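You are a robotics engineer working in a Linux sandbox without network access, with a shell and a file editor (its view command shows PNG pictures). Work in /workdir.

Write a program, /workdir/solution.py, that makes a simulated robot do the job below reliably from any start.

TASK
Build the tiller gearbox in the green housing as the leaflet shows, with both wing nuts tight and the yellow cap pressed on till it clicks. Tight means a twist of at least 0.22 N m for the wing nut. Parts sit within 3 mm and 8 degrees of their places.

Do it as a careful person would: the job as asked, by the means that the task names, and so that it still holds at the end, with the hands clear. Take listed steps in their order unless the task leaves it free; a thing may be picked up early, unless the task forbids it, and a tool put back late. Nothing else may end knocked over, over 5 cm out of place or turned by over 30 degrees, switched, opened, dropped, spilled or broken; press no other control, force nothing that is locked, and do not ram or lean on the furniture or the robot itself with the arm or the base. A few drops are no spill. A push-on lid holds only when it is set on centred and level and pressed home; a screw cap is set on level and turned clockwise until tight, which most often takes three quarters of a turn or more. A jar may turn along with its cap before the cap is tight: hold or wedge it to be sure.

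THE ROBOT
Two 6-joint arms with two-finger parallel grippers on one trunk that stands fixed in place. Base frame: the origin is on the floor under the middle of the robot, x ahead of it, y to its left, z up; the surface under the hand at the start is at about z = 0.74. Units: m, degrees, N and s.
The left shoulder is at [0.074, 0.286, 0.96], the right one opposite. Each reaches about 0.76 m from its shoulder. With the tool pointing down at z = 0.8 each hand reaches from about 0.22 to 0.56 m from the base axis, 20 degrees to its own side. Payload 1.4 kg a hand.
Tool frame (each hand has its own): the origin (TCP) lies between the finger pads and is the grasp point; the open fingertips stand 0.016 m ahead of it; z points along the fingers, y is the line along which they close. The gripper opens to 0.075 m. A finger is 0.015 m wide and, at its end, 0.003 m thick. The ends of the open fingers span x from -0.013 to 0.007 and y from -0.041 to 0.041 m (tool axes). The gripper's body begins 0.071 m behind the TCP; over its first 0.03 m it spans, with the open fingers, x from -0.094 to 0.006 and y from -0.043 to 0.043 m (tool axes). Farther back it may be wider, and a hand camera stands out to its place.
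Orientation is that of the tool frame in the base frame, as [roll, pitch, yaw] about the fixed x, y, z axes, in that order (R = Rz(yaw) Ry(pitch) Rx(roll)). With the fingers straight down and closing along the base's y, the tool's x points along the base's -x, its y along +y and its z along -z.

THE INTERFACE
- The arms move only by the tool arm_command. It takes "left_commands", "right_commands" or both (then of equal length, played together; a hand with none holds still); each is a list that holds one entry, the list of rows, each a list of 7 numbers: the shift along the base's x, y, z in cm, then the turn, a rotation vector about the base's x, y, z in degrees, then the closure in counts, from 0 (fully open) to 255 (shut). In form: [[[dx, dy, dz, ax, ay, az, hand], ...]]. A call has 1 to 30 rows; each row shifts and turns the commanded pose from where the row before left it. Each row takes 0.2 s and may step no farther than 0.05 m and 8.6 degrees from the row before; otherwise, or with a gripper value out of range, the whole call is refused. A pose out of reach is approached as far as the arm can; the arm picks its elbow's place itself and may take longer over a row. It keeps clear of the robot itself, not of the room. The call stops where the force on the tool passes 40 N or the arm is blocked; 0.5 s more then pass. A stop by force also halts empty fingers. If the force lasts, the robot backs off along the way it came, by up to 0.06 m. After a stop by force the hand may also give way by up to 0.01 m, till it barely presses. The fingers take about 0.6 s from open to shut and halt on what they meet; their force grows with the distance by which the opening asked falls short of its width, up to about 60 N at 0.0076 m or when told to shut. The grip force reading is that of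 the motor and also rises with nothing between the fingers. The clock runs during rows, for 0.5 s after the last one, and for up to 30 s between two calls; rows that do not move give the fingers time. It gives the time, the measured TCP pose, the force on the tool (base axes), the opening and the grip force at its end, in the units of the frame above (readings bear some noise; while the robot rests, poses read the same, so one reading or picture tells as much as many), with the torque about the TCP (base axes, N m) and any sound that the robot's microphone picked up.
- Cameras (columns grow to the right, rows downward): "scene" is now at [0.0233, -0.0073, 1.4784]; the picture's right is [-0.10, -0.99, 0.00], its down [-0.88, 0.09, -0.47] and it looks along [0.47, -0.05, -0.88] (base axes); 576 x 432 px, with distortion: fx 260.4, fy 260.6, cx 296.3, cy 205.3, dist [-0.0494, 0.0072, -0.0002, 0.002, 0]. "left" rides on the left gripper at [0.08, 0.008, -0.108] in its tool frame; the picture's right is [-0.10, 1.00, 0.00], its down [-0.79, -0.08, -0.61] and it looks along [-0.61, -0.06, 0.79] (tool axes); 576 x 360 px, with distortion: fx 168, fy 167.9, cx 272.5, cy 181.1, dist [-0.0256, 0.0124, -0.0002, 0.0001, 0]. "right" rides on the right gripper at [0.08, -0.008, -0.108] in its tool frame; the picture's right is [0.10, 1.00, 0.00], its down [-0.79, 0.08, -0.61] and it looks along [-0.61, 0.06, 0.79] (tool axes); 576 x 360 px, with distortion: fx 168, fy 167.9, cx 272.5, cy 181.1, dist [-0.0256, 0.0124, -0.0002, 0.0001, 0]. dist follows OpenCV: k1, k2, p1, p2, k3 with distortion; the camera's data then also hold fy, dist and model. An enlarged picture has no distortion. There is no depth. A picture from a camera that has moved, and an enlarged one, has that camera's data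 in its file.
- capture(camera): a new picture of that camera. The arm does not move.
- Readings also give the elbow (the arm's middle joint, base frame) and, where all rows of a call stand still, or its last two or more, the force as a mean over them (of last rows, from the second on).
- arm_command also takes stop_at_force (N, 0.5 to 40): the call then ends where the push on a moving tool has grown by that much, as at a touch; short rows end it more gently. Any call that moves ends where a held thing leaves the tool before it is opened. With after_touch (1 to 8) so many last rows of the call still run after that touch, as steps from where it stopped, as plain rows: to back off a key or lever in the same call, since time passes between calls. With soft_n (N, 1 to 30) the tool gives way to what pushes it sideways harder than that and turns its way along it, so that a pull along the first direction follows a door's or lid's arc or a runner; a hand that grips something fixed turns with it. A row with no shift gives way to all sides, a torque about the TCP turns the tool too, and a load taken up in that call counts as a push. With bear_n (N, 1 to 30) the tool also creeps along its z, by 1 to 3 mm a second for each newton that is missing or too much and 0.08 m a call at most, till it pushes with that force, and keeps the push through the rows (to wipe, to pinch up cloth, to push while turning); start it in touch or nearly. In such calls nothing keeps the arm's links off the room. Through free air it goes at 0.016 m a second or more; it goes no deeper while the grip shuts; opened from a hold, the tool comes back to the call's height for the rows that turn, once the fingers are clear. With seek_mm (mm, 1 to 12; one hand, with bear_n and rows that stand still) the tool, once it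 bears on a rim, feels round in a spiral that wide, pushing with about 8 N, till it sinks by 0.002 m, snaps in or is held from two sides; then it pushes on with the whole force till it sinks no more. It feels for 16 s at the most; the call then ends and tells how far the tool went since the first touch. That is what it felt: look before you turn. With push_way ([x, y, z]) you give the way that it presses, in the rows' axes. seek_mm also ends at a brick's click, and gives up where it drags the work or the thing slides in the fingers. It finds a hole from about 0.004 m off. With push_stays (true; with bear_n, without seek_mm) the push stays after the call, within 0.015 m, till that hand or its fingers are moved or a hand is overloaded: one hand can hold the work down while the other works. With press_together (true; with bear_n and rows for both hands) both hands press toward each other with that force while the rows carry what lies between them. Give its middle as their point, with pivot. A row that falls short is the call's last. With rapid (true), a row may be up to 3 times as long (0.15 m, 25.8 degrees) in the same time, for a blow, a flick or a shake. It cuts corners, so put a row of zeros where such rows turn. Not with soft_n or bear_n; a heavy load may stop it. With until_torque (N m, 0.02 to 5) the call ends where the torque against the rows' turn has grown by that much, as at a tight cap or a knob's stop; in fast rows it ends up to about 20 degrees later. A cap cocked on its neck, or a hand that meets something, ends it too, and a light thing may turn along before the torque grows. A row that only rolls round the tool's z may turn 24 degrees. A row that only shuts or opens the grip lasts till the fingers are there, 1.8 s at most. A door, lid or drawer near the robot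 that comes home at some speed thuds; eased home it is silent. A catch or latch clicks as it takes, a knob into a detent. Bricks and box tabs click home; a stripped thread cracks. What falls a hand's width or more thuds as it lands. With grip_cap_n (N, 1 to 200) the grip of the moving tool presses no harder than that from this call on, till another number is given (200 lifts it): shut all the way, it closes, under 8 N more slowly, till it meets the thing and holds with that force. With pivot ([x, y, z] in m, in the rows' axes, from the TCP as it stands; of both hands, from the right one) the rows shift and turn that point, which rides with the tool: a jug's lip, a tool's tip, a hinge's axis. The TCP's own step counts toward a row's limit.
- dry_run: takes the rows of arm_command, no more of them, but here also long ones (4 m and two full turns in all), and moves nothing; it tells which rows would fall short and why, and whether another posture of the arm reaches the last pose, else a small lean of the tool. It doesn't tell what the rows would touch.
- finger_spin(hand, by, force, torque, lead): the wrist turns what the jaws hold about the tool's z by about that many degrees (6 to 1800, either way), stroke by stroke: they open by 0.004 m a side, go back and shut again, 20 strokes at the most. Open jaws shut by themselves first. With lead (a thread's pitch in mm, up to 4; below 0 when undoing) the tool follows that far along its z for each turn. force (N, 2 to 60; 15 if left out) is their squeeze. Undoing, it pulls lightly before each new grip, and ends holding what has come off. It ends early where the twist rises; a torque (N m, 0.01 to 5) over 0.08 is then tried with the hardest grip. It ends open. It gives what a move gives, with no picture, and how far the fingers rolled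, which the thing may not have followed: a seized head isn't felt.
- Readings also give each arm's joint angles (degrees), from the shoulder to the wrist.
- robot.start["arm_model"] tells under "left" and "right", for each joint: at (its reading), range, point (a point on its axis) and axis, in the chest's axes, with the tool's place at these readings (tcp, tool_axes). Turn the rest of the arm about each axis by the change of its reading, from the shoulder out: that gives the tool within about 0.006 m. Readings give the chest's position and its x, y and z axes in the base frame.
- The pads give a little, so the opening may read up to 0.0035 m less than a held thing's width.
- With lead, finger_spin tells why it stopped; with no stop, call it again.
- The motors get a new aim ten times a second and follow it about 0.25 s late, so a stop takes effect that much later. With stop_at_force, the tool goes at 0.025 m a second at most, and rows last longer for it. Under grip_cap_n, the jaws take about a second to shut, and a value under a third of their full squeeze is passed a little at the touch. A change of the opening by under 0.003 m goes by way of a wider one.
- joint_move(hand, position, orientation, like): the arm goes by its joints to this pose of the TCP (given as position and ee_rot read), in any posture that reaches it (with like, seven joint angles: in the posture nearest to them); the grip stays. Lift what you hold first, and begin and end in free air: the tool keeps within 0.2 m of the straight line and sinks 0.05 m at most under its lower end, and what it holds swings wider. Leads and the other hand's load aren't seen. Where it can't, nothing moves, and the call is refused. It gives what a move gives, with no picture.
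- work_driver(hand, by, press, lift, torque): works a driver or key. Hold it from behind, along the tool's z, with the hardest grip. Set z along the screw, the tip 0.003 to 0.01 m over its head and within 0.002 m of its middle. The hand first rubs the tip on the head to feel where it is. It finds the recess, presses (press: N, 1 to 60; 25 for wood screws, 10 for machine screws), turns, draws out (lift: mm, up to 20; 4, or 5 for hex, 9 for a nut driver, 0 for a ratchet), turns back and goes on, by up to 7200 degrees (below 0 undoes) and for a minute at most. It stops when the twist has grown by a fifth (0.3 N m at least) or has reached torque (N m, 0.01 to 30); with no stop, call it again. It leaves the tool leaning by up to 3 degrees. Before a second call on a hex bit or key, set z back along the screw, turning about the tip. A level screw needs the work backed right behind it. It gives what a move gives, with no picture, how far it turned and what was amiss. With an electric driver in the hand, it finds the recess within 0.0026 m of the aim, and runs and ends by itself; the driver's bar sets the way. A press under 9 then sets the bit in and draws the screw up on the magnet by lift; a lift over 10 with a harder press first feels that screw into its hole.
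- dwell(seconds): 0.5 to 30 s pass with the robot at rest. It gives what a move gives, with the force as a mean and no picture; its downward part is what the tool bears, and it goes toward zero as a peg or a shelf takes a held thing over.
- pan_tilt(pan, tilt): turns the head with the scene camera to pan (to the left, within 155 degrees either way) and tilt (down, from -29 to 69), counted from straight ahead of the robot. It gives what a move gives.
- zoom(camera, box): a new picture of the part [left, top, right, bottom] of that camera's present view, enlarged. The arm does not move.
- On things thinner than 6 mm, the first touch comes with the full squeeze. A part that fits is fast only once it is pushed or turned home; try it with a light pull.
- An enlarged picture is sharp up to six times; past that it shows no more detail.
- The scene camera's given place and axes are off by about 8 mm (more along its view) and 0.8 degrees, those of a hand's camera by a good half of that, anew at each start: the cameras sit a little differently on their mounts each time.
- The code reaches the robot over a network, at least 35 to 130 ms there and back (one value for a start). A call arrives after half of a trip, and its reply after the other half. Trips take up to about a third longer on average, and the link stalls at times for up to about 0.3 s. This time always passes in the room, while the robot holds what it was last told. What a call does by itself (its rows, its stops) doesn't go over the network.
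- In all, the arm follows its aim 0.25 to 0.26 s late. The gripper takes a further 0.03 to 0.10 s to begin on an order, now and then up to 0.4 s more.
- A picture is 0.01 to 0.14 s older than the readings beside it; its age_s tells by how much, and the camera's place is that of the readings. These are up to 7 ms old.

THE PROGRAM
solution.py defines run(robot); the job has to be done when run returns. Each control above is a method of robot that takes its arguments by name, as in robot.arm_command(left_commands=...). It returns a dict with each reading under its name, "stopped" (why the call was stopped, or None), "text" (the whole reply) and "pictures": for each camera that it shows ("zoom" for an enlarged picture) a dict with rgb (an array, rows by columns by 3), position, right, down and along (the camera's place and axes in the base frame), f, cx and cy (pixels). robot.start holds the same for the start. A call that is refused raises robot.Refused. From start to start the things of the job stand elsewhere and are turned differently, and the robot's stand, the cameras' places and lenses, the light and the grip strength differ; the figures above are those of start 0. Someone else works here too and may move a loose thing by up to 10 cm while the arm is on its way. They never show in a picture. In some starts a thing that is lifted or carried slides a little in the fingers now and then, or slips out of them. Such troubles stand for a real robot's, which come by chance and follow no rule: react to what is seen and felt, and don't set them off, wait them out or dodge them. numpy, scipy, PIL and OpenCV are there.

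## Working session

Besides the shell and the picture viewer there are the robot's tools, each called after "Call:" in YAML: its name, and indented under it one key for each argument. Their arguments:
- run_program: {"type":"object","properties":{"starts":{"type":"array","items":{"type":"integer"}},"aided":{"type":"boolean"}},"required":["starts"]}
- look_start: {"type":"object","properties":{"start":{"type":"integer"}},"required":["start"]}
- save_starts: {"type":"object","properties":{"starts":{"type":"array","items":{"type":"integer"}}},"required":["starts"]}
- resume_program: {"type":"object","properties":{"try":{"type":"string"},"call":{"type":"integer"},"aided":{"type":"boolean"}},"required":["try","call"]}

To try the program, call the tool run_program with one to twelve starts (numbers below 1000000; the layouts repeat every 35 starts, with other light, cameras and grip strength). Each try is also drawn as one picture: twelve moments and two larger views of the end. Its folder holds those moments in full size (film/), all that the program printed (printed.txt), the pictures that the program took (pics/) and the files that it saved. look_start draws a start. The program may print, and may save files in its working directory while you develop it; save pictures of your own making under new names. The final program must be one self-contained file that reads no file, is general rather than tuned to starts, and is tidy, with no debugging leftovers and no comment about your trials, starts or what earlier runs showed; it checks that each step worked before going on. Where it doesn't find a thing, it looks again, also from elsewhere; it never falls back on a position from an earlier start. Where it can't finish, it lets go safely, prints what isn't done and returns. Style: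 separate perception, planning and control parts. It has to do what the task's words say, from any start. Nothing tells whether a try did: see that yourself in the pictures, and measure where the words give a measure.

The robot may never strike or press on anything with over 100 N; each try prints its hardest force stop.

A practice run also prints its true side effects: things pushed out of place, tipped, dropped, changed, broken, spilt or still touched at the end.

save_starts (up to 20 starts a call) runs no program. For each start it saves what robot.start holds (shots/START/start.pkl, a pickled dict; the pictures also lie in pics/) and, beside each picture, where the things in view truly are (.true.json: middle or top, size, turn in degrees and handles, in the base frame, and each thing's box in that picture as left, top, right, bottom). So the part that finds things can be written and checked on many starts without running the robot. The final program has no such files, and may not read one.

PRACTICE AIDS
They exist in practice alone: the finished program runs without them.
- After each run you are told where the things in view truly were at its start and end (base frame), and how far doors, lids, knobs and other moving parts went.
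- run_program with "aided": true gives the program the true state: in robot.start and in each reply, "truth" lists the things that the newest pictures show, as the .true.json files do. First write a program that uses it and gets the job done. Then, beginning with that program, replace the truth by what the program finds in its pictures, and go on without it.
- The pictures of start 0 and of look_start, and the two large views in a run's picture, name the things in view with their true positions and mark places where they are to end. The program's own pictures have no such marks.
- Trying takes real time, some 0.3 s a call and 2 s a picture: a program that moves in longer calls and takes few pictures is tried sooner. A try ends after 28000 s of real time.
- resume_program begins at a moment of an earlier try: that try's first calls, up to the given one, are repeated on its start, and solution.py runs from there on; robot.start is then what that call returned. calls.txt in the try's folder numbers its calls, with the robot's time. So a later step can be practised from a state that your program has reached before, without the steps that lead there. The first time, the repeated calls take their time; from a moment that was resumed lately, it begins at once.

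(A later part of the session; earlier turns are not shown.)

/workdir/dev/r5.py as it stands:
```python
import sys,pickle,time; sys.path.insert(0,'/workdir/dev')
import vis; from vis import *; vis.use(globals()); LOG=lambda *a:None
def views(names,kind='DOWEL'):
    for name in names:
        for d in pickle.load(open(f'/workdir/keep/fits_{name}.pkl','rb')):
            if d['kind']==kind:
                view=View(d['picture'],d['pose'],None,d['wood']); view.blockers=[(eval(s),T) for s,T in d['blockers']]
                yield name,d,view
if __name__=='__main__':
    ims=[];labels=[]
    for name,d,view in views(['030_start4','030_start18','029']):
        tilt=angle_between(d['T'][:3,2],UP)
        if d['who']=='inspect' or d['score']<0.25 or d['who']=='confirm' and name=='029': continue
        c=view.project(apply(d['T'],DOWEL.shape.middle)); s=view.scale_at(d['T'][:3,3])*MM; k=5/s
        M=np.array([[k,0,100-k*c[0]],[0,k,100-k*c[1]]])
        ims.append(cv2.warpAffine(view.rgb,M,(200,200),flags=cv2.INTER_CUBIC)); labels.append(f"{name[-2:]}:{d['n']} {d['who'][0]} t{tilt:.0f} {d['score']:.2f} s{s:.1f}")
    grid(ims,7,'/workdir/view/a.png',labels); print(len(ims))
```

View /workdir/view/a.png

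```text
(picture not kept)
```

```bash
cd /workdir && cat src/e_scene.py
```

```text
# ======================================================================================
# Perception: what lies where
# ======================================================================================

class Thing:
    """Something on the bench. Parts have a kind, and the eye from which they were found; `seat` is set once they are built in."""

    def __init__(self, shape, T, kind=None, score=1.0, eye=None):
        self.shape, self.T, self.kind, self.score, self.eye = shape, T, kind, score, eye
        self.seat = None

    @property
    def middle(self):
        return apply(self.T, self.shape.middle)

    @property
    def tilt(self):
        return angle_between(self.T[:3, 2], UP)

    @property
    def weight(self):
        """How much of a picture a part explains."""
        return (self.score / self.kind.sure - 0.6) * np.sqrt(self.shape.reach)

    def overlaps(self, other):
        near = self.kind is not GASKET and np.linalg.norm(other.middle - self.middle) < 0.009
        return near or clearance(apply(other.T, other.kind.skin), [self], floor=0) < -2.5 * MM

    def box(self, margin=0.0):
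        """The lowest and the highest corner of an upright box round the thing."""
        half = np.abs(self.T[:3, :3]) @ np.r_[self.shape.extent, (self.shape.top - self.shape.bottom) / 2] + margin
        return self.middle - half, self.middle + half


def clearance(points, things, room=0.0, enough=0.012, floor=TABLE_Z):
    """How far each set of points stays from the table and from things, less the room each point needs."""
    least, reach = np.minimum(points[..., 2] - floor - room, enough), enough + np.max(room)
    x, y, z = flat = np.ascontiguousarray(np.moveaxis(points, -1, 0))
    span = flat.reshape(3, -1).min(1, initial=9), flat.reshape(3, -1).max(1, initial=-9)
    for thing in things:
        low, high = thing.box(reach)
        if (low < span[1]).all() and (high > span[0]).all():
            near = np.nonzero((z < high[2]) & (x > low[0]) & (x < high[0]) & (y > low[1]) & (y < high[1]))
            distance = thing.shape.distance(apply(inv(thing.T), points[near]), reach)
            least[near] = np.minimum(least[near], distance - np.broadcast_to(room, least.shape)[near])
    return least.min(-1)


def seeds(view, things):
    """Pixels at which something shows that is none of the known things, each with its strength."""
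    scale = view.scale_at(view.on_level(view.size / 2, TABLE_Z)) * MM
    small = view.reduced(round(scale / 1.6, 1))
    scale *= small.f / view.f
    free = np.ones(small.rgb.shape[:2], np.uint8)
    for thing in things:
        for u, v in small.edges_of(thing.shape, thing.T, thing.T)[1]:
            cv2.circle(free, (round(u), round(v)), round(2.5 * scale), 0, -1)
        for s in thing.shape.solids:
            if not s.half.any() or thing.shape in (COVER.shape, LEAFLET):
                rims = np.vstack([s.rim(s.r + 2 * MM, z, 5 * MM)[0] for z in (s.z0, s.z1)])
                cv2.fillConvexPoly(free, cv2.convexHull(small.project(apply(thing.T, rims)).astype(np.int32)), 0)
    for shape, T in view.blockers:
        if isinstance(shape, Gripper):
            for points in shape.corners:
                cv2.fillConvexPoly(free, cv2.convexHull(small.project(apply(T, points)).astype(np.int32)), 0)
    free = cv2.erode(free, np.ones((3, 3)))
    xx, xy, yy = (cv2.GaussianBlur((a * b).sum(2) * free, (0, 0), 4 * scale)
                  for a, b in ((small.gx, small.gx), (small.gx, small.gy), (small.gy, small.gy)))
    corner = np.sqrt(np.maximum(xx + yy - np.hypot(xx - yy, 2 * xy), 0) / 2)
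    peaks = np.argwhere((corner == ndimage.maximum_filter(corner, round(22 * scale))) & (corner > 3.3))
    return [(corner[v, u], (np.array([u, v]) + 0.5) * view.f / small.f - 0.5) for v, u in peaks]


def attitudes(kind, tilt):
    """The orientations to try for a part whose axis leans by tilt."""
    level = tilt in (0, 180)
    step = np.degrees((4.5 if kind.plain is kind.shape else 8) * MM / kind.shape.reach)
    headings = [0] if level else np.arange(0, 180 if kind is DOWEL and tilt == 90 else 360, step)
    spins = [0] if kind.period < 90 else np.arange(0, kind.period, step) if level else (70, 110) if tilt == 90 else [90]
    return [turn(UP, a) @ turn([0, 1, 0], tilt) @ turn(UP, spin) for a in headings for spin in spins]


def fit_part(views, kind, T, sigma, but=None, spans=(4, 3, 2)):
    """Refine a part's pose. Gears and lying nuts are tried at several turns, a dowel also beside its misleading gleam."""
    starts = [T]
    if kind is DOWEL:
        middle = apply(T, kind.shape.middle)
        side = unit(np.cross(T[:3, 2], middle - views[0].eye))
        starts += [shifted(turned_about(T, middle, turn(UP, a)), d * MM * side) for a in (-8, 8) for d in (-2.5, 0, 2.5)]
    elif kind.plain is not kind.shape:
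        starts += [T @ spun(k * kind.period / 3) for k in (1, 2)]
    elif kind is NUT and abs(T[2, 2]) < 0.5:
        starts += [T @ spun(spin) for spin in (-20, -10, 10, 20)]
    return max((refine(views, kind.shape, start, sigma, spans, but=but) for start in starts), key=lambda fit: fit.score)


def find_part(view, kind, guesses, within, sigma, but=None, keep=3, normal=UP):
    """Search a picture for a part round guessed poses: first in a coarse copy, then in full detail."""
    scale = view.scale_at(guesses[0][:3, 3]) * MM
    small = view.reduced(round(scale / (1.9 if kind.plain is kind.shape else 0.75), 1))
    fit = locate(small, kind.plain, guesses, within, sigma, keep, normal, but)
    if fit.score < 0.25 or small is view and kind is not DOWEL:
        return fit
    return fit_part([view], kind, fit.T, sigma, but, (int(np.clip(1.5 * view.f / small.f, 4, 8)), 3, 2))


def follow_part(view, kind, T, within, sigma):
    """Find a part that is at or near a known pose, and try it nearer and farther along the line of sight."""
    view = view.reduced(round(view.scale_at(T[:3, 3]) * MM / 4.2, 1))
    fit = fit_part([view], kind, T, sigma, spans=(8, 5, 3, 2))
    if fit.score < 0.58:
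        fit = max(fit, find_part(view, kind, [T], within, sigma), key=lambda f: f.score)
    sight = unit(apply(fit.T, kind.shape.middle) - view.eye)
    others = [refine([view], kind.shape, shifted(fit.T, sight * d * MM), sigma, (2, 2), fit.T) for d in (-2.5, 2.5)]
    return max([fit] + others, key=lambda f: f.score)


def find_large(view, kind, point, within):
    """Search a picture for the cover or the gasket round a point: level at first, and slanted if that fits badly."""
    sigma = freedom((10, 10, 2), (4, 4, 5))
    fit = locate(view, kind.shape, [pose(point, R) for R in attitudes(kind, 0)], within, sigma, keep=4, normal=UP)
    fit = max(fit, refine([view], kind.shape, fit.T @ spun(180), sigma), key=lambda f: f.score)
    for _ in range(2):
        if 0.12 < fit.score < 0.62:
            slants = [turn(turn(UP, way)[0], tilt) for way in range(0, 360, 45) for tilt in (7, 14, 24)]
            guesses = [pose(fit.T[:3, 3], R @ turn(UP, heading(fit.T[:3, 0]) + spin))
                       for R in slants for half in range(0, kind.period, 180) for spin in half + np.array([-5, 0, 5])]
            fit = max(fit, locate(view, kind.shape, guesses, 0.025, freedom(10, 8), keep=6, normal=UP), key=lambda f: f.score)
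    return fit


def depth_blur(view, kind, T):
    """The line of sight to a part, scaled to how far off its distance may be, which a picture tells only by its size."""
    return (apply(T, kind.shape.middle) - view.eye) * 0.2 * MM / kind.shape.extent.max()


def small_wheel(view, T):
    """The double gear's pose, turned so that it tells how the teeth of its small wheel stand."""
    fits = [refine([view], DOUBLE_TOP, T @ spun(spin), freedom((0.5, 0.5, 0.5), (1, 1, 6)), (4, 3, 2))
            for spin in np.arange(6) * 60 / 14]
    LOG("small wheel", [round(f.score, 2) for f in fits], fits[0].count)
    return max(fits, key=lambda f: f.score).T


class Bench:
    """All that is known to be on the bench."""

    FLAT = freedom((10, 10, 0.2), (0.1, 0.1, 3))

    def __init__(self, housing):
        self.housing = Thing(HOUSING, housing)
        self.fixed, self.parts, self.failures = [self.housing], [], []
        self.walls = [Thing(shape, housing @ pose(at)) for shape, at in
                      ((SIDE_WALL, (0.76, 0, 0)), (BACK_WALL, (0, 0.54, 0)), (STOCK, (0, 0.415, 0)))]

    @property
    def things(self):
        return self.fixed + self.parts

    @property
    def loose(self):
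        return [part for part in self.parts if not part.seat]

    def assembly(self):
        """The housing with all that is built into it, in the housing's frame."""
        built = [(part.kind, inv(self.housing.T) @ part.T) for part in self.parts if part.seat]
        return Group([(HOUSING, np.eye(4))] + [(kind.shape, T) for kind, T in built if kind in LARGE_KINDS],
                     [(kind.shape, T) for kind, T in built if kind not in LARGE_KINDS])

    def missing(self, kind):
        return kind.count - sum(part.kind is kind for part in self.parts)

    def forget(self, part):
        """Drop a part that was not where it was thought to be; what is seen there again is trusted less."""
        if part in self.parts:
            self.parts.remove(part)
            self.failures.append(part.middle)

    def filled(self, seat):
        return any(part.seat is seat for part in self.parts)

    def furnish(self, view, but=()):
        """Tell a view what may hide things in it."""
        view.blockers = [b for b in view.blockers if isinstance(b[0], Gripper)]
        view.blockers += [(thing.shape, thing.T) for thing in self.things if thing not in but]
        return view

    def on_bench(self, point):
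        x, y = apply(inv(self.housing.T), point)[:2]
        return -0.56 < x < 0.62 and -0.3 < y < 0.325 and point[0] > (0.14 if abs(point[1]) < 0.44 else 0.21)

    def on_housing(self, part):
        return bool((np.abs(apply(inv(self.housing.T), part.middle)[:2]) < (STUD_X * MM + 0.012, 0.07)).all())

    def hiding_places(self, finds, spots, thorough):
        """Where to look from close by: at doubtful finds, behind the housing, at some spots, and then all over."""
        behind = list(apply(self.housing.T, [(x, 0.07, 0.01) for x in (-0.07, 0.07)]))
        rows = [(x, y, 0) for y in ((-0.18, 0, 0.2) if thorough else (-0.18,)) for x in np.arange(-0.28, 0.6, 0.2)]
        places = []
        for point in finds[:6] + behind + spots[:4] + list(apply(self.housing.T, rows)):
            if all(np.linalg.norm(point - other) > 0.07 for other in places):
                places.append(point)
        return places

    def rested(self, kind, T, view):
        """The pose slid along the line of sight until the part rests on something; None if it cannot be there."""
        points = apply(T, kind.skin)
        inward = (points.mean(0) - points) * [1, 1, 0]
        points += inward * np.minimum(2 * MM / np.linalg.norm(inward, axis=1, keepdims=True).clip(1e-6), 0.3)
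        sight = view.eye - points.mean(0)
        for height in np.arange(0, 80, 1.5) * MM:
            shift = sight / sight[2] * (TABLE_Z + height - points[:, 2].min())
            if clearance(points + shift, self.things) > -1.2 * MM and view.sees(points + shift + 3 * MM * unit(sight)).mean() > 0.25:
                on_leaflet = clearance(points + shift, [t for t in self.fixed if t.shape is LEAFLET], floor=0) < 4 * MM
                return None if on_leaflet else shifted(T, shift)
        return None

    def steady(self, kind, T):
        """Whether a part's middle lies over the points on which it rests."""
        points = apply(T, kind.skin)
        resting = points[clearance(points[:, None], self.things) < 0.8 * MM + 0.08 * kind.shape.reach] - apply(T, kind.shape.middle)
        sides = np.array([turn(UP, angle)[0] for angle in range(0, 360, 30)])
        return (resting @ sides.T).max(0, initial=-1).min() > -0.12 * kind.shape.reach

    def try_seed(self, view, kind, pixel, tilt):
        """The part of one kind that best explains a spot in a picture, or None."""
        (u, v), n = pixel.astype(int), int(0.016 * view.scale_at(view.on_level(pixel, TABLE_Z)))
        if view.paint(kind.shape.colour)[max(v - n, 0):v + n, max(u - n, 0):u + n].mean() < 0.008:
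            return None
        guesses = []
        for R in attitudes(kind, tilt):
            height = -((kind.skin - kind.shape.middle) @ R[2]).min()
            guesses.append(pose(view.on_level(pixel, TABLE_Z + 4 * MM + height) - R @ kind.shape.middle, R))
        lean = 1.5 if tilt in (0, 90, 180) else 10
        sigma = freedom((8, 8, 3), (lean, lean, 10))
        fit = find_part(view, kind, guesses, kind.shape.reach + 3 * MM, sigma, keep=3 if len(guesses) == 1 else 5)
        T = self.rested(kind, fit.T, view) if fit.score > 0.25 else None
        if T is None:
            return None
        fit = refine([view], kind.shape, T, sigma / 3, (3, 2))
        shown = fit.count / len(kind.shape.edges(apply(inv(fit.T), view.eye))[0])
        failures = sum(np.linalg.norm(place - apply(T, kind.shape.middle)) < 0.015 for place in self.failures)
        trust = min(1.0, 0.45 + shown) * (0.95 if tilt else 1) * (1 if self.steady(kind, T) else 0.7) * 0.8 ** failures
        return Thing(kind.shape, T, kind, fit.score * trust, view.eye)

    def open_seeds(self, views):
        """The unexplained spots on the bench, strongest first, each in the picture that shows it best."""
        found = []
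        for view in views:
            for strength, pixel in seeds(self.furnish(view), self.things):
                point = view.on_level(pixel, TABLE_Z + 0.02)
                offsets = [np.abs(v.project(point) / v.size - 0.5).max() for v in views]
                if self.on_bench(point) and np.abs(pixel / view.size - 0.5).max() < max(min(offsets) + 0.01, 0.3):
                    found.append((strength, view, pixel))
        return [seed[1:] for seed in sorted(found, key=lambda seed: -seed[0])]

    def mistaken(self, part):
        """Whether a find is a known part seen once more, or a dowel that is a stud, a bolt, or another part's bore or shaft."""
        def aside(points, through):
            return np.linalg.norm(np.cross(np.vstack(points) - part.eye, unit(through - part.eye)), axis=1).min()

        twins = [other.middle for other in self.parts if other.kind is part.kind and not other.overlaps(part)]
        if twins and aside(twins, part.middle) < 0.75 * part.shape.reach:
            return True
        decoys = [apply(self.housing.T, DECOYS)]
        decoys += [apply(other.T, np.linspace(0, other.shape.top, 15)[:, None] * UP) for other in self.parts if other.kind in SMALL_KINDS]
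        return part.kind is DOWEL and min(aside(decoys, apply(part.T, z * UP)) for z in (0.012, 0.024)) < 6.5 * MM

    def add(self, part, share):
        """Take a missing part for real if it scores that share of a sure find and outweighs what it overlaps."""
        if part not in self.parts and part.score > share * part.kind.sure and self.missing(part.kind) > 0 and not self.mistaken(part):
            rivals = [other for other in self.parts if other.overlaps(part)]
            if all(not other.seat and other.weight < 0.8 * part.weight for other in rivals):
                self.parts = [other for other in self.parts if other not in rivals] + [part]
        return part in self.parts

    def detect(self, views):
        """Add the small parts that the pictures clearly show, upright ones first; returns those that they may show."""
        doubtful, views = [], [self.furnish(view).for_parts([thing for thing in self.things if thing not in self.loose]) for view in views]
        for upright in (True, False):
            for view, pixel in self.open_seeds(views):
                spot = view.on_level(pixel, TABLE_Z + 0.012)
                if any(clearance(spot[None], [part], floor=0) < 4 * MM for part in self.loose if part.kind in SMALL_KINDS):
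                    continue
                found = [self.try_seed(self.furnish(view), kind, pixel, tilt) for kind in SMALL_KINDS
                         if self.missing(kind) > 0 for tilt in ((0,) if upright else kind.tilts + kind.slants)]
                found = sorted(filter(None, found), key=lambda part: -part.weight)
                if found and not self.add(found[0], 1):
                    doubtful += [part for part in found if part.score > 0.65 * part.kind.sure]
        return sorted((part for part in doubtful if not self.mistaken(part)), key=lambda part: -part.weight)

    def confirm(self, view, doubtful):
        """Score doubtful finds anew by a picture from another side, and add those that it bears out."""
        view = self.furnish(view).for_parts([thing for thing in self.things if thing not in self.loose])
        for part in doubtful:
            if self.missing(part.kind) > 0 and part not in self.parts and view.sees(part.middle[None] + 0.01 * UP)[0]:
                fit = follow_part(view, part.kind, part.T, 0.012, freedom(5, 3))
                LOG("confirm", part.kind.name, part.middle, "t%.0f %.2f %.2f" % (part.tilt, part.score, fit.score))
                part.score = 0.6 * (part.score + min(fit.score, 1.3 * part.score))
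        for part in sorted(doubtful, key=lambda part: -part.weight):
            self.add(part, 1)

    def detect_large(self, views, kind):
        """Add the cover or the gasket: it is looked for beside the rack first, and then all over the pictures."""
        near = apply(self.housing.T, (-0.3, -0.12 if kind is GASKET else 0.12, 0.017 if kind is GASKET else 0))
        searches = [(views[0], near, 0.13)] + [(view, view.on_level(view.size / 2, near[2]), 0.33) for view in views]
        for view, point, within in searches:
            view = self.furnish(view).for_parts()
            fit = find_large(view, kind, point, within)
            T = self.rested(kind, fit.T, view) if fit.score > 0.45 and fit.count > 150 else None
            if T is not None:
                return self.parts.append(Thing(kind.shape, T, kind, fit.score, view.eye))


class Survey:
    """Finds out with the scene camera what is on the bench."""

    TILES = [(x, y, 0.01) for y in (-0.16, 0.02, 0.22) for x in (-0.44, -0.22, 0, 0.22, 0.44)]

    def __init__(self, head):
        self.head = head
        self.bench = bench = Bench(self.find_housing())
        housing, (left, right) = bench.housing.T, self.wide_views()
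        for shape, view, at in ((BOARD, right, (0.286, -0.015, 0)), (RACK, left, (-0.3, -0.12, 0))):
            fit = locate(view, shape, [housing @ pose(at) @ spun(a) for a in (-3, 0, 3)], 0.12, bench.FLAT, normal=UP)
            bench.fixed += [Thing(shape, fit.T)] if fit.score > 0.3 else []
        leaning = pose(rotation=turn([1, 0, 0], 62)) @ pose((0, 0.148, 0))
        guesses = [housing @ pose((0, 0.24, 0), turn(UP, a)) @ leaning for a in range(-12, 13, 2)]
        view = head.look(apply(housing, (0, 0.25, 0.1)), 0.42)
        fit = locate(view, LEAFLET, guesses, 0.25, freedom((10, 10, 1), (2, 2, 3)), normal=UP)
        LOG("housing", housing[:3, 3], "%.1f" % heading(housing[:3, 0]), "leaflet %.2f" % fit.score, apply(inv(housing), fit.T[:3, 3]), len(bench.fixed))
        bench.fixed += [Thing(LEAFLET, fit.T if fit.score > 0.5 else guesses[6]), Thing(ROBOT, pose(TABLE_Z * UP))]

    def find_housing(self):
        for y in (0, 0.2, -0.2):
            middle = np.array([0.43, y, TABLE_Z])
            guesses = [pose(middle, turn(UP, a - 90)) for a in (-8, -4, 0, 4, 8)]
            fit = locate(self.head.look(middle, 0.3), HOUSING, guesses, 0.2, freedom(10, 2), normal=UP)
            fit = refine([self.head.look(fit.T[:3, 3] + 0.02 * UP, 0.15)], HOUSING, fit.T, freedom(10, 2), (10, 6, 3, 2))
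            if fit.score > 0.5:
                return self.head.level(fit.T)
        raise Trouble("the housing is not in sight")

    def wide_views(self):
        return [self.head.look(apply(self.bench.housing.T, (x, 0, 0.01)), 0.36) for x in (-0.25, 0.25)]

    def look_round(self):
        """Find anew the parts that are not on the housing; returns doubtful finds, and spots that nothing explains."""
        bench = self.bench
        before, bench.parts = bench.loose, [part for part in bench.parts if part.seat or bench.on_housing(part)]
        wide = self.wide_views() if bench.missing(COVER) else []
        for kind in LARGE_KINDS:
            if wide and bench.missing(kind):
                bench.detect_large(wide, kind)
        tiles = [self.head.look(point, 0.16) for point in apply(bench.housing.T, self.TILES)]
        doubtful = bench.detect(tiles)
        for part in before:
            bench.add(part, 0.65)
        return doubtful, [view.on_level(pixel, TABLE_Z + 0.01) for view, pixel in bench.open_seeds(tiles)]
```

```bash
cd /workdir && cat src/c_parts.py; cat dev/t4.py | head -60; cat dev/vis.py
```

```text
# The housing's frame lies on the table under its middle, with x from the input shaft to the output shaft.
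PLATE_Z, BOSS_Z, RIM_Z, STUD_Z = 7.9, 27.9, 44.2, 77.9
SHAFT_X = (-50.05, -8.05, 37.95)
STUD_X, DOWEL_Y = 96.0, 55.0
RIM_HALF, RIM_R, RIM_BORE = (47.8, 9.8), 39.1, 30.2
GASKET_THICKNESS = 1.5
BOARD_Z = 9.0


def lugs(z0, z1, stud_bore, dowel_bore, edges):
    solids = []
    for s in (1, -1):
        solids += [Solid(9.8, z0, z1, (s * STUD_X, 0), bore=stud_bore, edges=edges),
                   Solid(9.8, z0, z1, (0, s * DOWEL_Y), bore=dowel_bore, edges=edges),
                   Solid(0.2, z0, z1, (s * 88, 0), (3, 9.6), edges=""),
                   Solid(0.2, z0, z1, (0, s * 47.5), (9.6, 1.8), edges="")]
    return solids


def housing_shape():
    solids = [Solid(RIM_R, 34.4, RIM_Z, half=RIM_HALF, bore=RIM_BORE, edges="tbij"),
              Solid(RIM_R - 3, PLATE_Z, 34.4, half=RIM_HALF, bore=RIM_BORE, edges=""),
              Solid(RIM_BORE, PLATE_Z, 13, half=RIM_HALF, edges=""), Solid(0.5, 0, PLATE_Z, half=(121.2, 69.0), edges="t")]
    solids += [Solid(13.45, 13, BOSS_Z, (x, 0), bore=9.45, edges="ti") for x in SHAFT_X]
    for s in (1, -1):
        solids += [Solid(3.95, RIM_Z, STUD_Z - 1.5, (s * STUD_X, 0), edges="s"),
                   Solid(2.9, RIM_Z, STUD_Z, (s * STUD_X, 0), edges="t"),
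                   Solid(8.9, PLATE_Z, 34.4, (s * STUD_X, 0), edges=""),
                   Solid(8.9, PLATE_Z, 34.4, (0, s * DOWEL_Y), edges="")]
        solids += [Solid(5.4, PLATE_Z, 12, (s * 111, y), edges="t") for y in (59, -59)]
    return Shape(solids + lugs(34.4, RIM_Z, 0, 5.25, "tbi"), 2.5)


def gasket_shape():
    band = Solid(RIM_R, 0, GASKET_THICKNESS, half=RIM_HALF, bore=RIM_BORE, edges="ti")
    return Shape([band] + lugs(0, GASKET_THICKNESS, 4.5, 5.4, "ti"), 2.0)


def cover_shape():
    solids = [Solid(RIM_R, 0, 5.4, half=RIM_HALF, edges="tb"),
              Solid(34.4, 5.4, 23.1, half=(47.4, 9.35), edges="t"),
              Solid(13.8, 23.1, 43, (SHAFT_X[1], 0), bore=6.55)]
    solids += [Solid(11.4, 23.1, 28.2, (x, 0), bore=6.45, edges="tbi") for x in SHAFT_X[::2]]
    for s in (1, -1):
        solids += [Solid(9.35, 0, 23.2, (s * STUD_X, 0), bore=4.5),
                   Solid(9.8, 0, 5.4, (0, s * DOWEL_Y), bore=5.4, edges="tbi")]
    return Shape(solids, 2.0)


def teeth(count, z0, z1):
    """The edges of a gear's teeth; the first tooth points along x."""
    root, tip = count - 2.8, count + 1.6
    outline = [(turn(UP, 360 * k / count) @ [x, y, 0])[:2] for k in range(count)
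               for x, y in ((root, -1.8), (tip, -0.45), (tip, 0.45), (root, 1.8))]
    return plate_edges(outline + outline[:1], pose((0, 0, z0)), z1 - z0, range(1, 4 * count, 4))


def gear_shape(height, wheels, hub=(), toothed=0):
    """A shaft with wheels given as teeth, bottom and top. The teeth of one wheel are drawn, or all wheels plain."""
    solids = [Solid(5.95, 3.5, height - 3.5, edges="sT"), Solid(3.9, 0, height, edges="tb"),
              Solid(5.95, wheels[-1][2], wheels[-1][2] + 1, edges="b")]
    solids += [Solid(count + 0.6, z0, z1, edges="tbs" if toothed is None else "") for count, z0, z1 in wheels]
    return Shape(solids + list(hub), 1.5, () if toothed is None else teeth(*wheels[toothed]))


def nut_shape():
    wing = [(8, 3.2), (12.1, 4.3), (18.6, 12.7), (17.5, 19), (12, 19), (6.8, 10.9)]
    bore = [turn(UP, angle) @ [4.3, 0, 0] for angle in range(0, 361, 12)]
    lines = [(a, b, -UP, -UP) for a, b in zip(bore, bore[1:])]
    for angle in (0, 180):
        lines += plate_edges(wing, pose(rotation=turn(UP, angle)) @ pose((0, 1.75, 0), turn([1, 0, 0], 90)), 3.5, (3, 4))
    wings = [Solid(0.1, z0, z1, (s * x, 0), (half, 1.6), edges="") for s in (1, -1)
             for x, half, z0, z1 in ((10, 2.5, 5, 13), (14.8, 2.6, 11.5, 18.9))]
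    return Shape([Solid(8, 0, 10.9, bore=4.3)] + wings, 0.8, lines)


def screwed_plate(x, y):
    screws = [Solid(3.7, BOARD_Z, BOARD_Z + 1, (a * (x - 7), b * (y - 7)), edges="t") for a in (1, -1) for b in (1, -1)]
    return [Solid(0.5, 0, BOARD_Z, half=(x - 0.5, y - 0.5), edges="t")] + screws


def board_shape():
    sleeves = [Solid(13, BOARD_Z, 29, (x, 90.5), bore=6.7) for x in (-95, -15, 85)]
    sleeves += [Solid(12, BOARD_Z, 17, (x, -4.8), bore=5.7) for x in (10, 70)]
    return Shape(screwed_plate(124.7, 134.8) + sleeves, 2.5)


def rack_shape():
    rails = [Solid(0.2, BOARD_Z, 17, (x, 0), (4.3, 59.5), edges="t") for x in (-45, 45)]
    return Shape(screwed_plate(75, 64.8) + rails, 2.5)


# Round steel things on the housing that look like a dowel's end: the studs and the bolts.
DECOYS = np.array([(s * x, y, z) for s in (1, -1) for x, y, z in
                   ((STUD_X, 0, STUD_Z), (STUD_X, 0, STUD_Z - 10), (111, 59, 12), (111, -59, 12))]) * MM
HOUSING, BOARD, RACK = housing_shape(), board_shape(), rack_shape()
LEAFLET = Shape([Solid(0.5, -4, 0, half=(209.5, 148), edges="t")], 5)
ROBOT = Shape([Solid(1, 105, 130, half=(155, 445))] + [Solid(60, 130, 270, (60, y)) for y in (300, -300)], 50)
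# The room that the arms leave between a gripper and the robot's plate; the walls and the stock along them.
ROBOT_MARGIN = Shape([Solid(17, 89, 146, half=(155, 445))], 50)
SIDE_WALL, BACK_WALL, STOCK = (Shape([Solid(1, 0, height, half=half)], 200)
                               for height, half in ((900, (100, 600)), (900, (700, 100)), (130, (700, 100))))


class Kind:
    """A kind of part. Its frame has z along its axis and its origin at the end that is down in the gearbox.

    period: the turn about the axis after which it looks the same, 0 if it is round. tilts: how its axis can lean
    when it rests on the table other than upright; slants: and when it leans on something. releases: the tilts
    at which it can be let go on its way to standing upright. plain: a shape without teeth, to search coarse
    pictures with. sure: the score from which a find is taken for real.
    """

    def __init__(self, name, count, shape, period=0, tilts=(), slants=(), releases=(), plain=None, sure=0.53, colour="steel"):
        self.name, self.count, self.shape, shape.colour = name, count, shape, colour
        self.period, self.tilts, self.slants, self.releases = period, tilts, slants, releases
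        self.plain, self.sure, self.skin = plain or shape, sure, shape.skin(3 * MM)

    def alike(self, T, reference):
        """Of all poses in which the part looks as it does at T, the one nearest to a reference."""
        spin = spin_between(T, reference)
        return T @ spun(round(spin / self.period) * self.period if self.period else spin)


def gear_kind(name, tilts, slants, *measures):
    return Kind(name, 1, gear_shape(*measures), 360 / measures[1][0][0], tilts, slants, tilts[:-1], gear_shape(*measures, toothed=None), 0.46)


DOUBLE_WHEELS = [(30, 20, 30), (14, 30, 44)]
BUSH = Kind("bush", 3, Shape([Solid(12.48, 21, 21.5, bore=7.5, edges="ti"), Solid(12.9, 20.3, 21, bore=7, edges="t"),
                              Solid(12.88, 13.9, 20.3, bore=6.32, edges="bis"), Solid(8.9, 1.2, 13.9, bore=6.32, edges="bs"),
                              Solid(8.0, 0.1, 1.2, bore=6.4, edges="j")], 1.0),
            tilts=(180, 76), slants=(25,), releases=(100,), colour="yellow")
PINION = gear_kind("input pinion", (99,), (66, 80), 81, [(12, 20, 30.2)])
DOUBLE = gear_kind("double gear", (53, 127), (36, 20, 70), 65, DOUBLE_WHEELS)
OUTPUT = gear_kind("output gear", (60, 122), (45, 25, 75), 89, [(32, 34, 44)], [Solid(10, 20, 34, edges="bs")])
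DOUBLE_TOP = gear_shape(65, DOUBLE_WHEELS, toothed=1)
DOWEL = Kind("dowel", 2, Shape([Solid(4.97, 2, 22, edges="sTB"), Solid(3.85, 0.1, 23.9, edges="tb")], 0.7),
             tilts=(90,), slants=(60,))
GASKET = Kind("gasket", 1, gasket_shape(), 180, colour="red")
COVER = Kind("cover", 1, cover_shape(), 360, colour="green")
NUT = Kind("wing nut", 2, nut_shape(), 180, tilts=(128, 90), releases=(32, 128), sure=0.48)
CAP = Kind("cap", 1, Shape([Solid(16.9, 0.3, 10.5, edges="tbs"), Solid(16.2, 10.5, 11.2, edges="t")], 1.0),
           tilts=(180, 90), slants=(22,), releases=(22, 100), colour="yellow")
SMALL_KINDS, LARGE_KINDS = (CAP, BUSH, OUTPUT, DOUBLE, PINION, NUT, DOWEL), (GASKET, COVER)
"""t4.py KEY... : survey on recorded pictures. KEY = run prefix such as 026_start12 ; 'a','b' = halves of all"""
from vis import *
import time,pickle,os,glob
use(globals()); LOG=lambda *a:None
NAMES={'flanged bush':'bush','dowel pin':'dowel','red housing gasket':'gasket','gear cover':'cover','yellow blanking cap':'cap'}
ALL=[f'007_start{k}' for k in range(12)]+[f'026_start{k}' for k in (12,13,14,15,16,17,18,19,39,46)]+['025_start2']
class FakeHead(Head):
    def __init__(s,run):
        L=load(run); Z=[e for e in L if e[1]=='zoom' and e[2]['camera']=='scene']; Z=Z[-16:] if '007' in run else Z[:22]
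        s.pics=[pic(run,e) for e in Z]; s.pose=stated_pose(s.pics[-1]); s.truth={}
        for e in (L if '025' not in run else load('/workdir/runs/007_start2')):
            for t in e[3].get('truth',[]): s.truth[t['name'],tuple(np.round(t['centre'],2))]=t
        s.truth=list(s.truth.values())
        wood=wood_tint(pic(run,next(e for e in L[::-1] if e[1]=='capture' and e[2]['camera']=='scene')) if any(e[1]=='capture' for e in L) else s.pics[0])
        for q in s.pics: q['wood']=wood
    def look(s,point,half_width):
        p=apply(inv(s.pose),point); f=288*p[2]/half_width
        cost=[np.linalg.norm((p[:2]/p[2]*q['f']+[q['cx'],q['cy']])/[576,432]-0.5)+abs(np.log(q['f']/f))*0.7 for q in s.pics]
        return View(s.pics[int(np.argmin(cost))],s.pose)
def survey(key):
    head=FakeHead('/workdir/runs/'+key); return Survey(head),head
def report(b,truth):
    big=[(p.middle-t['centre']) for p in b.parts for t in truth if NAMES.get(t['name'],t['name'])==p.kind.name and p.kind in (COVER,PINION,OUTPUT,DOUBLE,GASKET)]
    offset=np.median(big,axis=0)*[1,1,0]
    out=[]; left=list(b.parts); bad=[]
    for t in truth:
        n=NAMES.get(t['name'],t['name'])
        if 'leaf' in n or 'tin' in n or 'carton' in n: continue
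        at=np.array(t['centre'])+offset
        c=[p for p in left if p.kind.name==n and np.linalg.norm(p.middle-at)<0.015]
        if not c: out.append(f'MISSED {n} {t["centre"]} {t.get("tilt")}'); bad.append(at); continue
        p=c[0]; left.remove(p); dz=(p.middle-at)[2]; tt=t.get("tilt") or 0
        o=(f'(tilt {p.tilt:.0f}/{tt})' if abs(p.tilt-tt)>8 or tt>8 else '')+(f'(yaw)' if n=='cover' and abs(wrap(heading(p.T[:3,0])-t['yaw']))>5 else '')+(f'(dz {dz*1e3:.0f})' if abs(dz)>0.004 else '')
        if o or p.score<p.kind.sure: out.append(f'{n[:3]}{p.score*100:.0f}'+o); bad+=[at] if abs(p.tilt-tt)>8 else []
    return ' '.join(out+[f'FALSE {p.kind.name} {p.middle.round(3)} {p.score:.2f} tilt {p.tilt:.0f}' for p in left]),bad+[p.middle for p in left]
if __name__=='__main__':
  keys=ALL[::2] if sys.argv[1]=='a' else ALL[1::2] if sys.argv[1]=='b' else sys.argv[1:]
  for key in keys:
    t0=time.time(); s,head=survey(key); t1=time.time(); doubtful,spots=s.look_round(); b=s.bench
    text,bad=report(b,head.truth)
    print(key,f'{t1-t0:.0f}s {time.time()-t1:.0f}s spots {len(spots)}',text,'| doubtful',[f'{p.kind.name[:3]}{p.score*100:.0f} {p.middle[:2].round(2)} t{p.tilt:.0f}' for p in doubtful if b.missing(p.kind)][:6],flush=True)
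    for k,p in enumerate(bad):
        v=b.furnish(head.look(p,0.16)); im=overlay(v,[(t.shape,t.T) for t in b.parts],2); c=(v.project(p)*2).astype(int)
        for _,u in seeds(v,b.things): cv2.circle(im,tuple((u*2).astype(int).tolist()),5,(255,0,0),1)
        im=cv2.copyMakeBorder(im,140,140,140,140,cv2.BORDER_CONSTANT)[max(c[1],0):c[1]+280,max(c[0],0):c[0]+280]
        if im.size: cv2.putText(im:=im.copy(),key,(3,14),0,0.5,(255,255,0),1); save(f'/workdir/view/d{key}_{k}.png',im)
import sys,glob,numpy as np,cv2,json
sys.path.insert(0,'/workdir/dev'); sys.path.insert(0,'/workdir/tools')
from devlog import load,pic
np.set_printoptions(precision=3,suppress=True,linewidth=200)
def source(pattern='/workdir/src/*.py'):
    return ''.join(open(f).read() for f in sorted(glob.glob(pattern)))
def use(g,pattern='/workdir/src/*.py'):
    for f in sorted(glob.glob(pattern)): exec(compile(open(f).read(),f,'exec'),g)
def rectify(p,z,x0,x1,y0,y1,res):
    """top view: rows = -x, cols = -y"""
    X,Y=np.meshgrid(np.arange(x1,x0,-res),np.arange(y1,y0,-res),indexing='ij')
    d=np.dstack([X,Y,np.full_like(X,z)])-p['position']
    w=d@p['along']; u=d@p['right']/w*p['f']+p['cx']; v=d@p['down']/w*p['f']+p['cy']
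    return cv2.remap(p['rgb'],u.astype('f'),v.astype('f'),cv2.INTER_CUBIC)
def save(fn,rgb): cv2.imwrite(fn,np.ascontiguousarray(rgb[:,:,::-1]))
def grid(ims,cols,fn=None,labels=None):
    h=max(i.shape[0] for i in ims); w=max(i.shape[1] for i in ims); rows=-(-len(ims)//cols)
    M=np.zeros((rows*h,cols*w,3),np.uint8)
    for k,i in enumerate(ims):
        y,x=(k//cols)*h,(k%cols)*w; M[y:y+i.shape[0],x:x+i.shape[1]]=i
        if labels: cv2.putText(M,str(labels[k]),(x+3,y+13),0,0.45,(255,255,0),1,cv2.LINE_AA)
    if fn: save(fn,M)
    return M
def overlay(view,items,scale=1,crop=None):
    im=cv2.resize(view.rgb,None,fx=scale,fy=scale,interpolation=cv2.INTER_CUBIC) if scale!=1 else view.rgb.copy()
    cols=[(255,0,255),(0,255,255),(255,0,0),(0,255,0),(0,0,255),(255,255,0)]
    allp=[]
    for k,(shape,T) in enumerate(items):
        _,px,_=view.edges_of(shape,T,T); allp.append(px)
        for u,v in px: cv2.circle(im,(int(((u+.5)*scale-.5)*16),int(((v+.5)*scale-.5)*16)),10,cols[k%6],-1,cv2.LINE_AA,4)
    if crop is not None and len(allp[0]):
        c=((allp[0].min(0)+allp[0].max(0))/2*scale).astype(int); w,h=crop
        x=int(np.clip(c[0]-w//2,0,max(im.shape[1]-w,0))); y=int(np.clip(c[1]-h//2,0,max(im.shape[0]-h,0))); im=im[y:y+h,x:x+w]
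    return im
```

```bash
cd /workdir && cat dev/replay.py dev/r6.py | head -90; cat dev/devlog.py
```

```text
"""Replay of a recorded run through its own source: replay.play(RUN, hook) ; hook(g) may patch the module."""
import sys,os,glob,types,numpy as np,cv2
sys.path.insert(0,'/workdir/dev')
import devlog
class Done(BaseException): pass
class Robot:
    class Refused(Exception): pass
    def __init__(s,run,last=10**9):
        s.run=run; s.log=devlog.load(run); s.n=0; s.last=last; s.start=s.reply(0)
    def reply(s,n):
        r=dict(s.log[n][3]); r['pictures']={c:{**p,'rgb':cv2.imread(os.path.join(s.run,p['file']))[:,:,::-1].copy()} for c,p in r['pictures'].items()}; return r
    def __getattr__(s,name):
        def call(**kw):
            s.n+=1
            if s.n>=len(s.log) or s.n>s.last: raise Done()
            assert s.log[s.n][1]==name,(s.n,name,s.log[s.n][1]); return s.reply(s.n)
        return call
def play(name,hook=None,last=10**9,src=None,log=False):
    run=sorted(glob.glob(f'/workdir/runs/{name}*'))[0]
    gen=types.ModuleType('gen'); sys.modules['gen']=gen; g=gen.__dict__
    text=open(run+'/src.txt').read() if src is None else ''.join(open(f).read() for f in sorted(glob.glob(src+'/*.py')))
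    exec(compile(text,'gen','exec'),g)
    robot=Robot(run,last); g['LOG']=(lambda *a: print(robot.n,*a,flush=True)) if log else (lambda *a: None)
    if hook: hook(g,robot)
    try: g['run'](robot)
    except Done: pass
    return g,robot
from r5 import *
import r5
def gleam(view,T):
    axis=T[:3,2]; mid=apply(T,DOWEL.shape.middle); across=unit(np.cross(axis,mid-view.eye))
    d,s=np.arange(-8,8.1,0.5),np.arange(-18,18.1,1)
    px=view.project(mid+MM*(d[:,None,None]*across+s[None,:,None]*axis)).astype(np.float32)
    b=cv2.remap(view.smooth[...,2],px,None,cv2.INTER_LINEAR,borderMode=cv2.BORDER_REPLICATE)
    core=b[np.abs(d)<=3.5].max(0)
    stripe=np.percentile(core[np.abs(s)<=7],20); sides=max(np.median(b[d<-6]),np.median(b[d>6])); ends=max(core[:3].min(),core[-3:].min())
    return stripe/sides,stripe/ends
if __name__=='__main__':
  ims=[];labels=[]; V=[(n,d,v) for n,d,v in views(['030_start4','030_start18','029']) if d['who']!='inspect' and d['score']>0.25 and not(n=='029' and d['who']=='confirm') and 80<angle_between(d['guess'][:3,2],UP)]
  print([f"{n[-2:]}:{d['n']} {angle_between(d['guess'][:3,2],UP):.0f}" for n,d,v in V])
  print([np.round(gleam(v,d['T']),1).tolist() for n,d,v in V])
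  for level,gain in ((9,1),(9,1.6),(1.0,1.6),(0.85,2)):
    r5.LEVEL,r5.GAIN=level,gain; out=[]; t0=time.time()
    for name,d,view in V:
        view._maps={}; v=view.reduced(round(view.scale_at(d['T'][:3,3])*MM/3,1)).dulled()
        T=d['T']; mid=apply(T,DOWEL.shape.middle); side=unit(np.cross(T[:3,2],UP))
        f=max((refine([v],DOWEL.shape,shifted(turned_about(T,mid,turn(UP,a)),MM*(x*side+y*T[:3,2])),freedom(4,(2,2,8)),(4,3,2,2)) for a in (-10,0,10) for x in (-2.5,0,2.5) for y in (-1.5,1.5)),key=lambda f:f.score); out.append(f.score)
        if (level,gain) in ((9,1),(0.85,2)):
            c=view.project(apply(f.T,DOWEL.shape.middle)); s=view.scale_at(f.T[:3,3])*MM; k=6.5/s
            M=np.array([[k,0,115-k*c[0]],[0,k,115-k*c[1]]]); im=cv2.warpAffine(view.rgb,M,(230,230),flags=cv2.INTER_CUBIC)
            _,px,n=view.edges_of(DOWEL.shape,f.T)
            for p in px:
                q=M@np.r_[p,1]; cv2.circle(im,(int(q[0]),int(q[1])),1,(0,255,0),-1)
            ims.append(im); labels.append(f"{name[-2:]}:{d['n']} t{angle_between(f.T[:3,2],UP):.0f} {f.score:.2f}")
    print(level,gain,np.round(out,2),(time.time()-t0)/len(V))
  grid(ims,6,'/workdir/view/a.png',labels)
"""Logging proxy for development runs."""
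import pickle, os, time, cv2, numpy as np
class Logged:
    def __init__(s, robot):
        s._r=robot; s.Refused=robot.Refused; s.start=robot.start; s.n=0
        os.makedirs('my',exist_ok=True); s.f=open('log.pkl','wb'); s._save('start',{},robot.start)
    def _save(s,name,kw,r,dt=0):
        q=dict(r); q['pictures']={}
        for c,p in r.get('pictures',{}).items():
            fn=f'my/{s.n:04d}_{kw.get("camera",c)}.png'
            cv2.imwrite(fn,np.ascontiguousarray(p['rgb'][:,:,::-1]),[cv2.IMWRITE_PNG_COMPRESSION,1])
            q['pictures'][c]={**{k:v for k,v in p.items() if k!='rgb'},'file':fn}
        pickle.dump((s.n,name,kw,q,dt),s.f); s.f.flush()
    def __getattr__(s,name):
        fn=getattr(s._r,name)
        def call(**kw):
            t=time.time(); r=fn(**kw); s.n+=1; s._save(name,kw,r,time.time()-t); return r
        return call
def load(run):
    out=[]
    with open(os.path.join(run,'log.pkl'),'rb') as f:
        while True:
            try: out.append(pickle.load(f))
            except EOFError: break
    return out
def pic(run,entry):
    p=dict(next(iter(entry[3]['pictures'].values())))
    p['rgb']=cv2.imread(os.path.join(run,p['file']))[:,:,::-1].copy(); return p
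```

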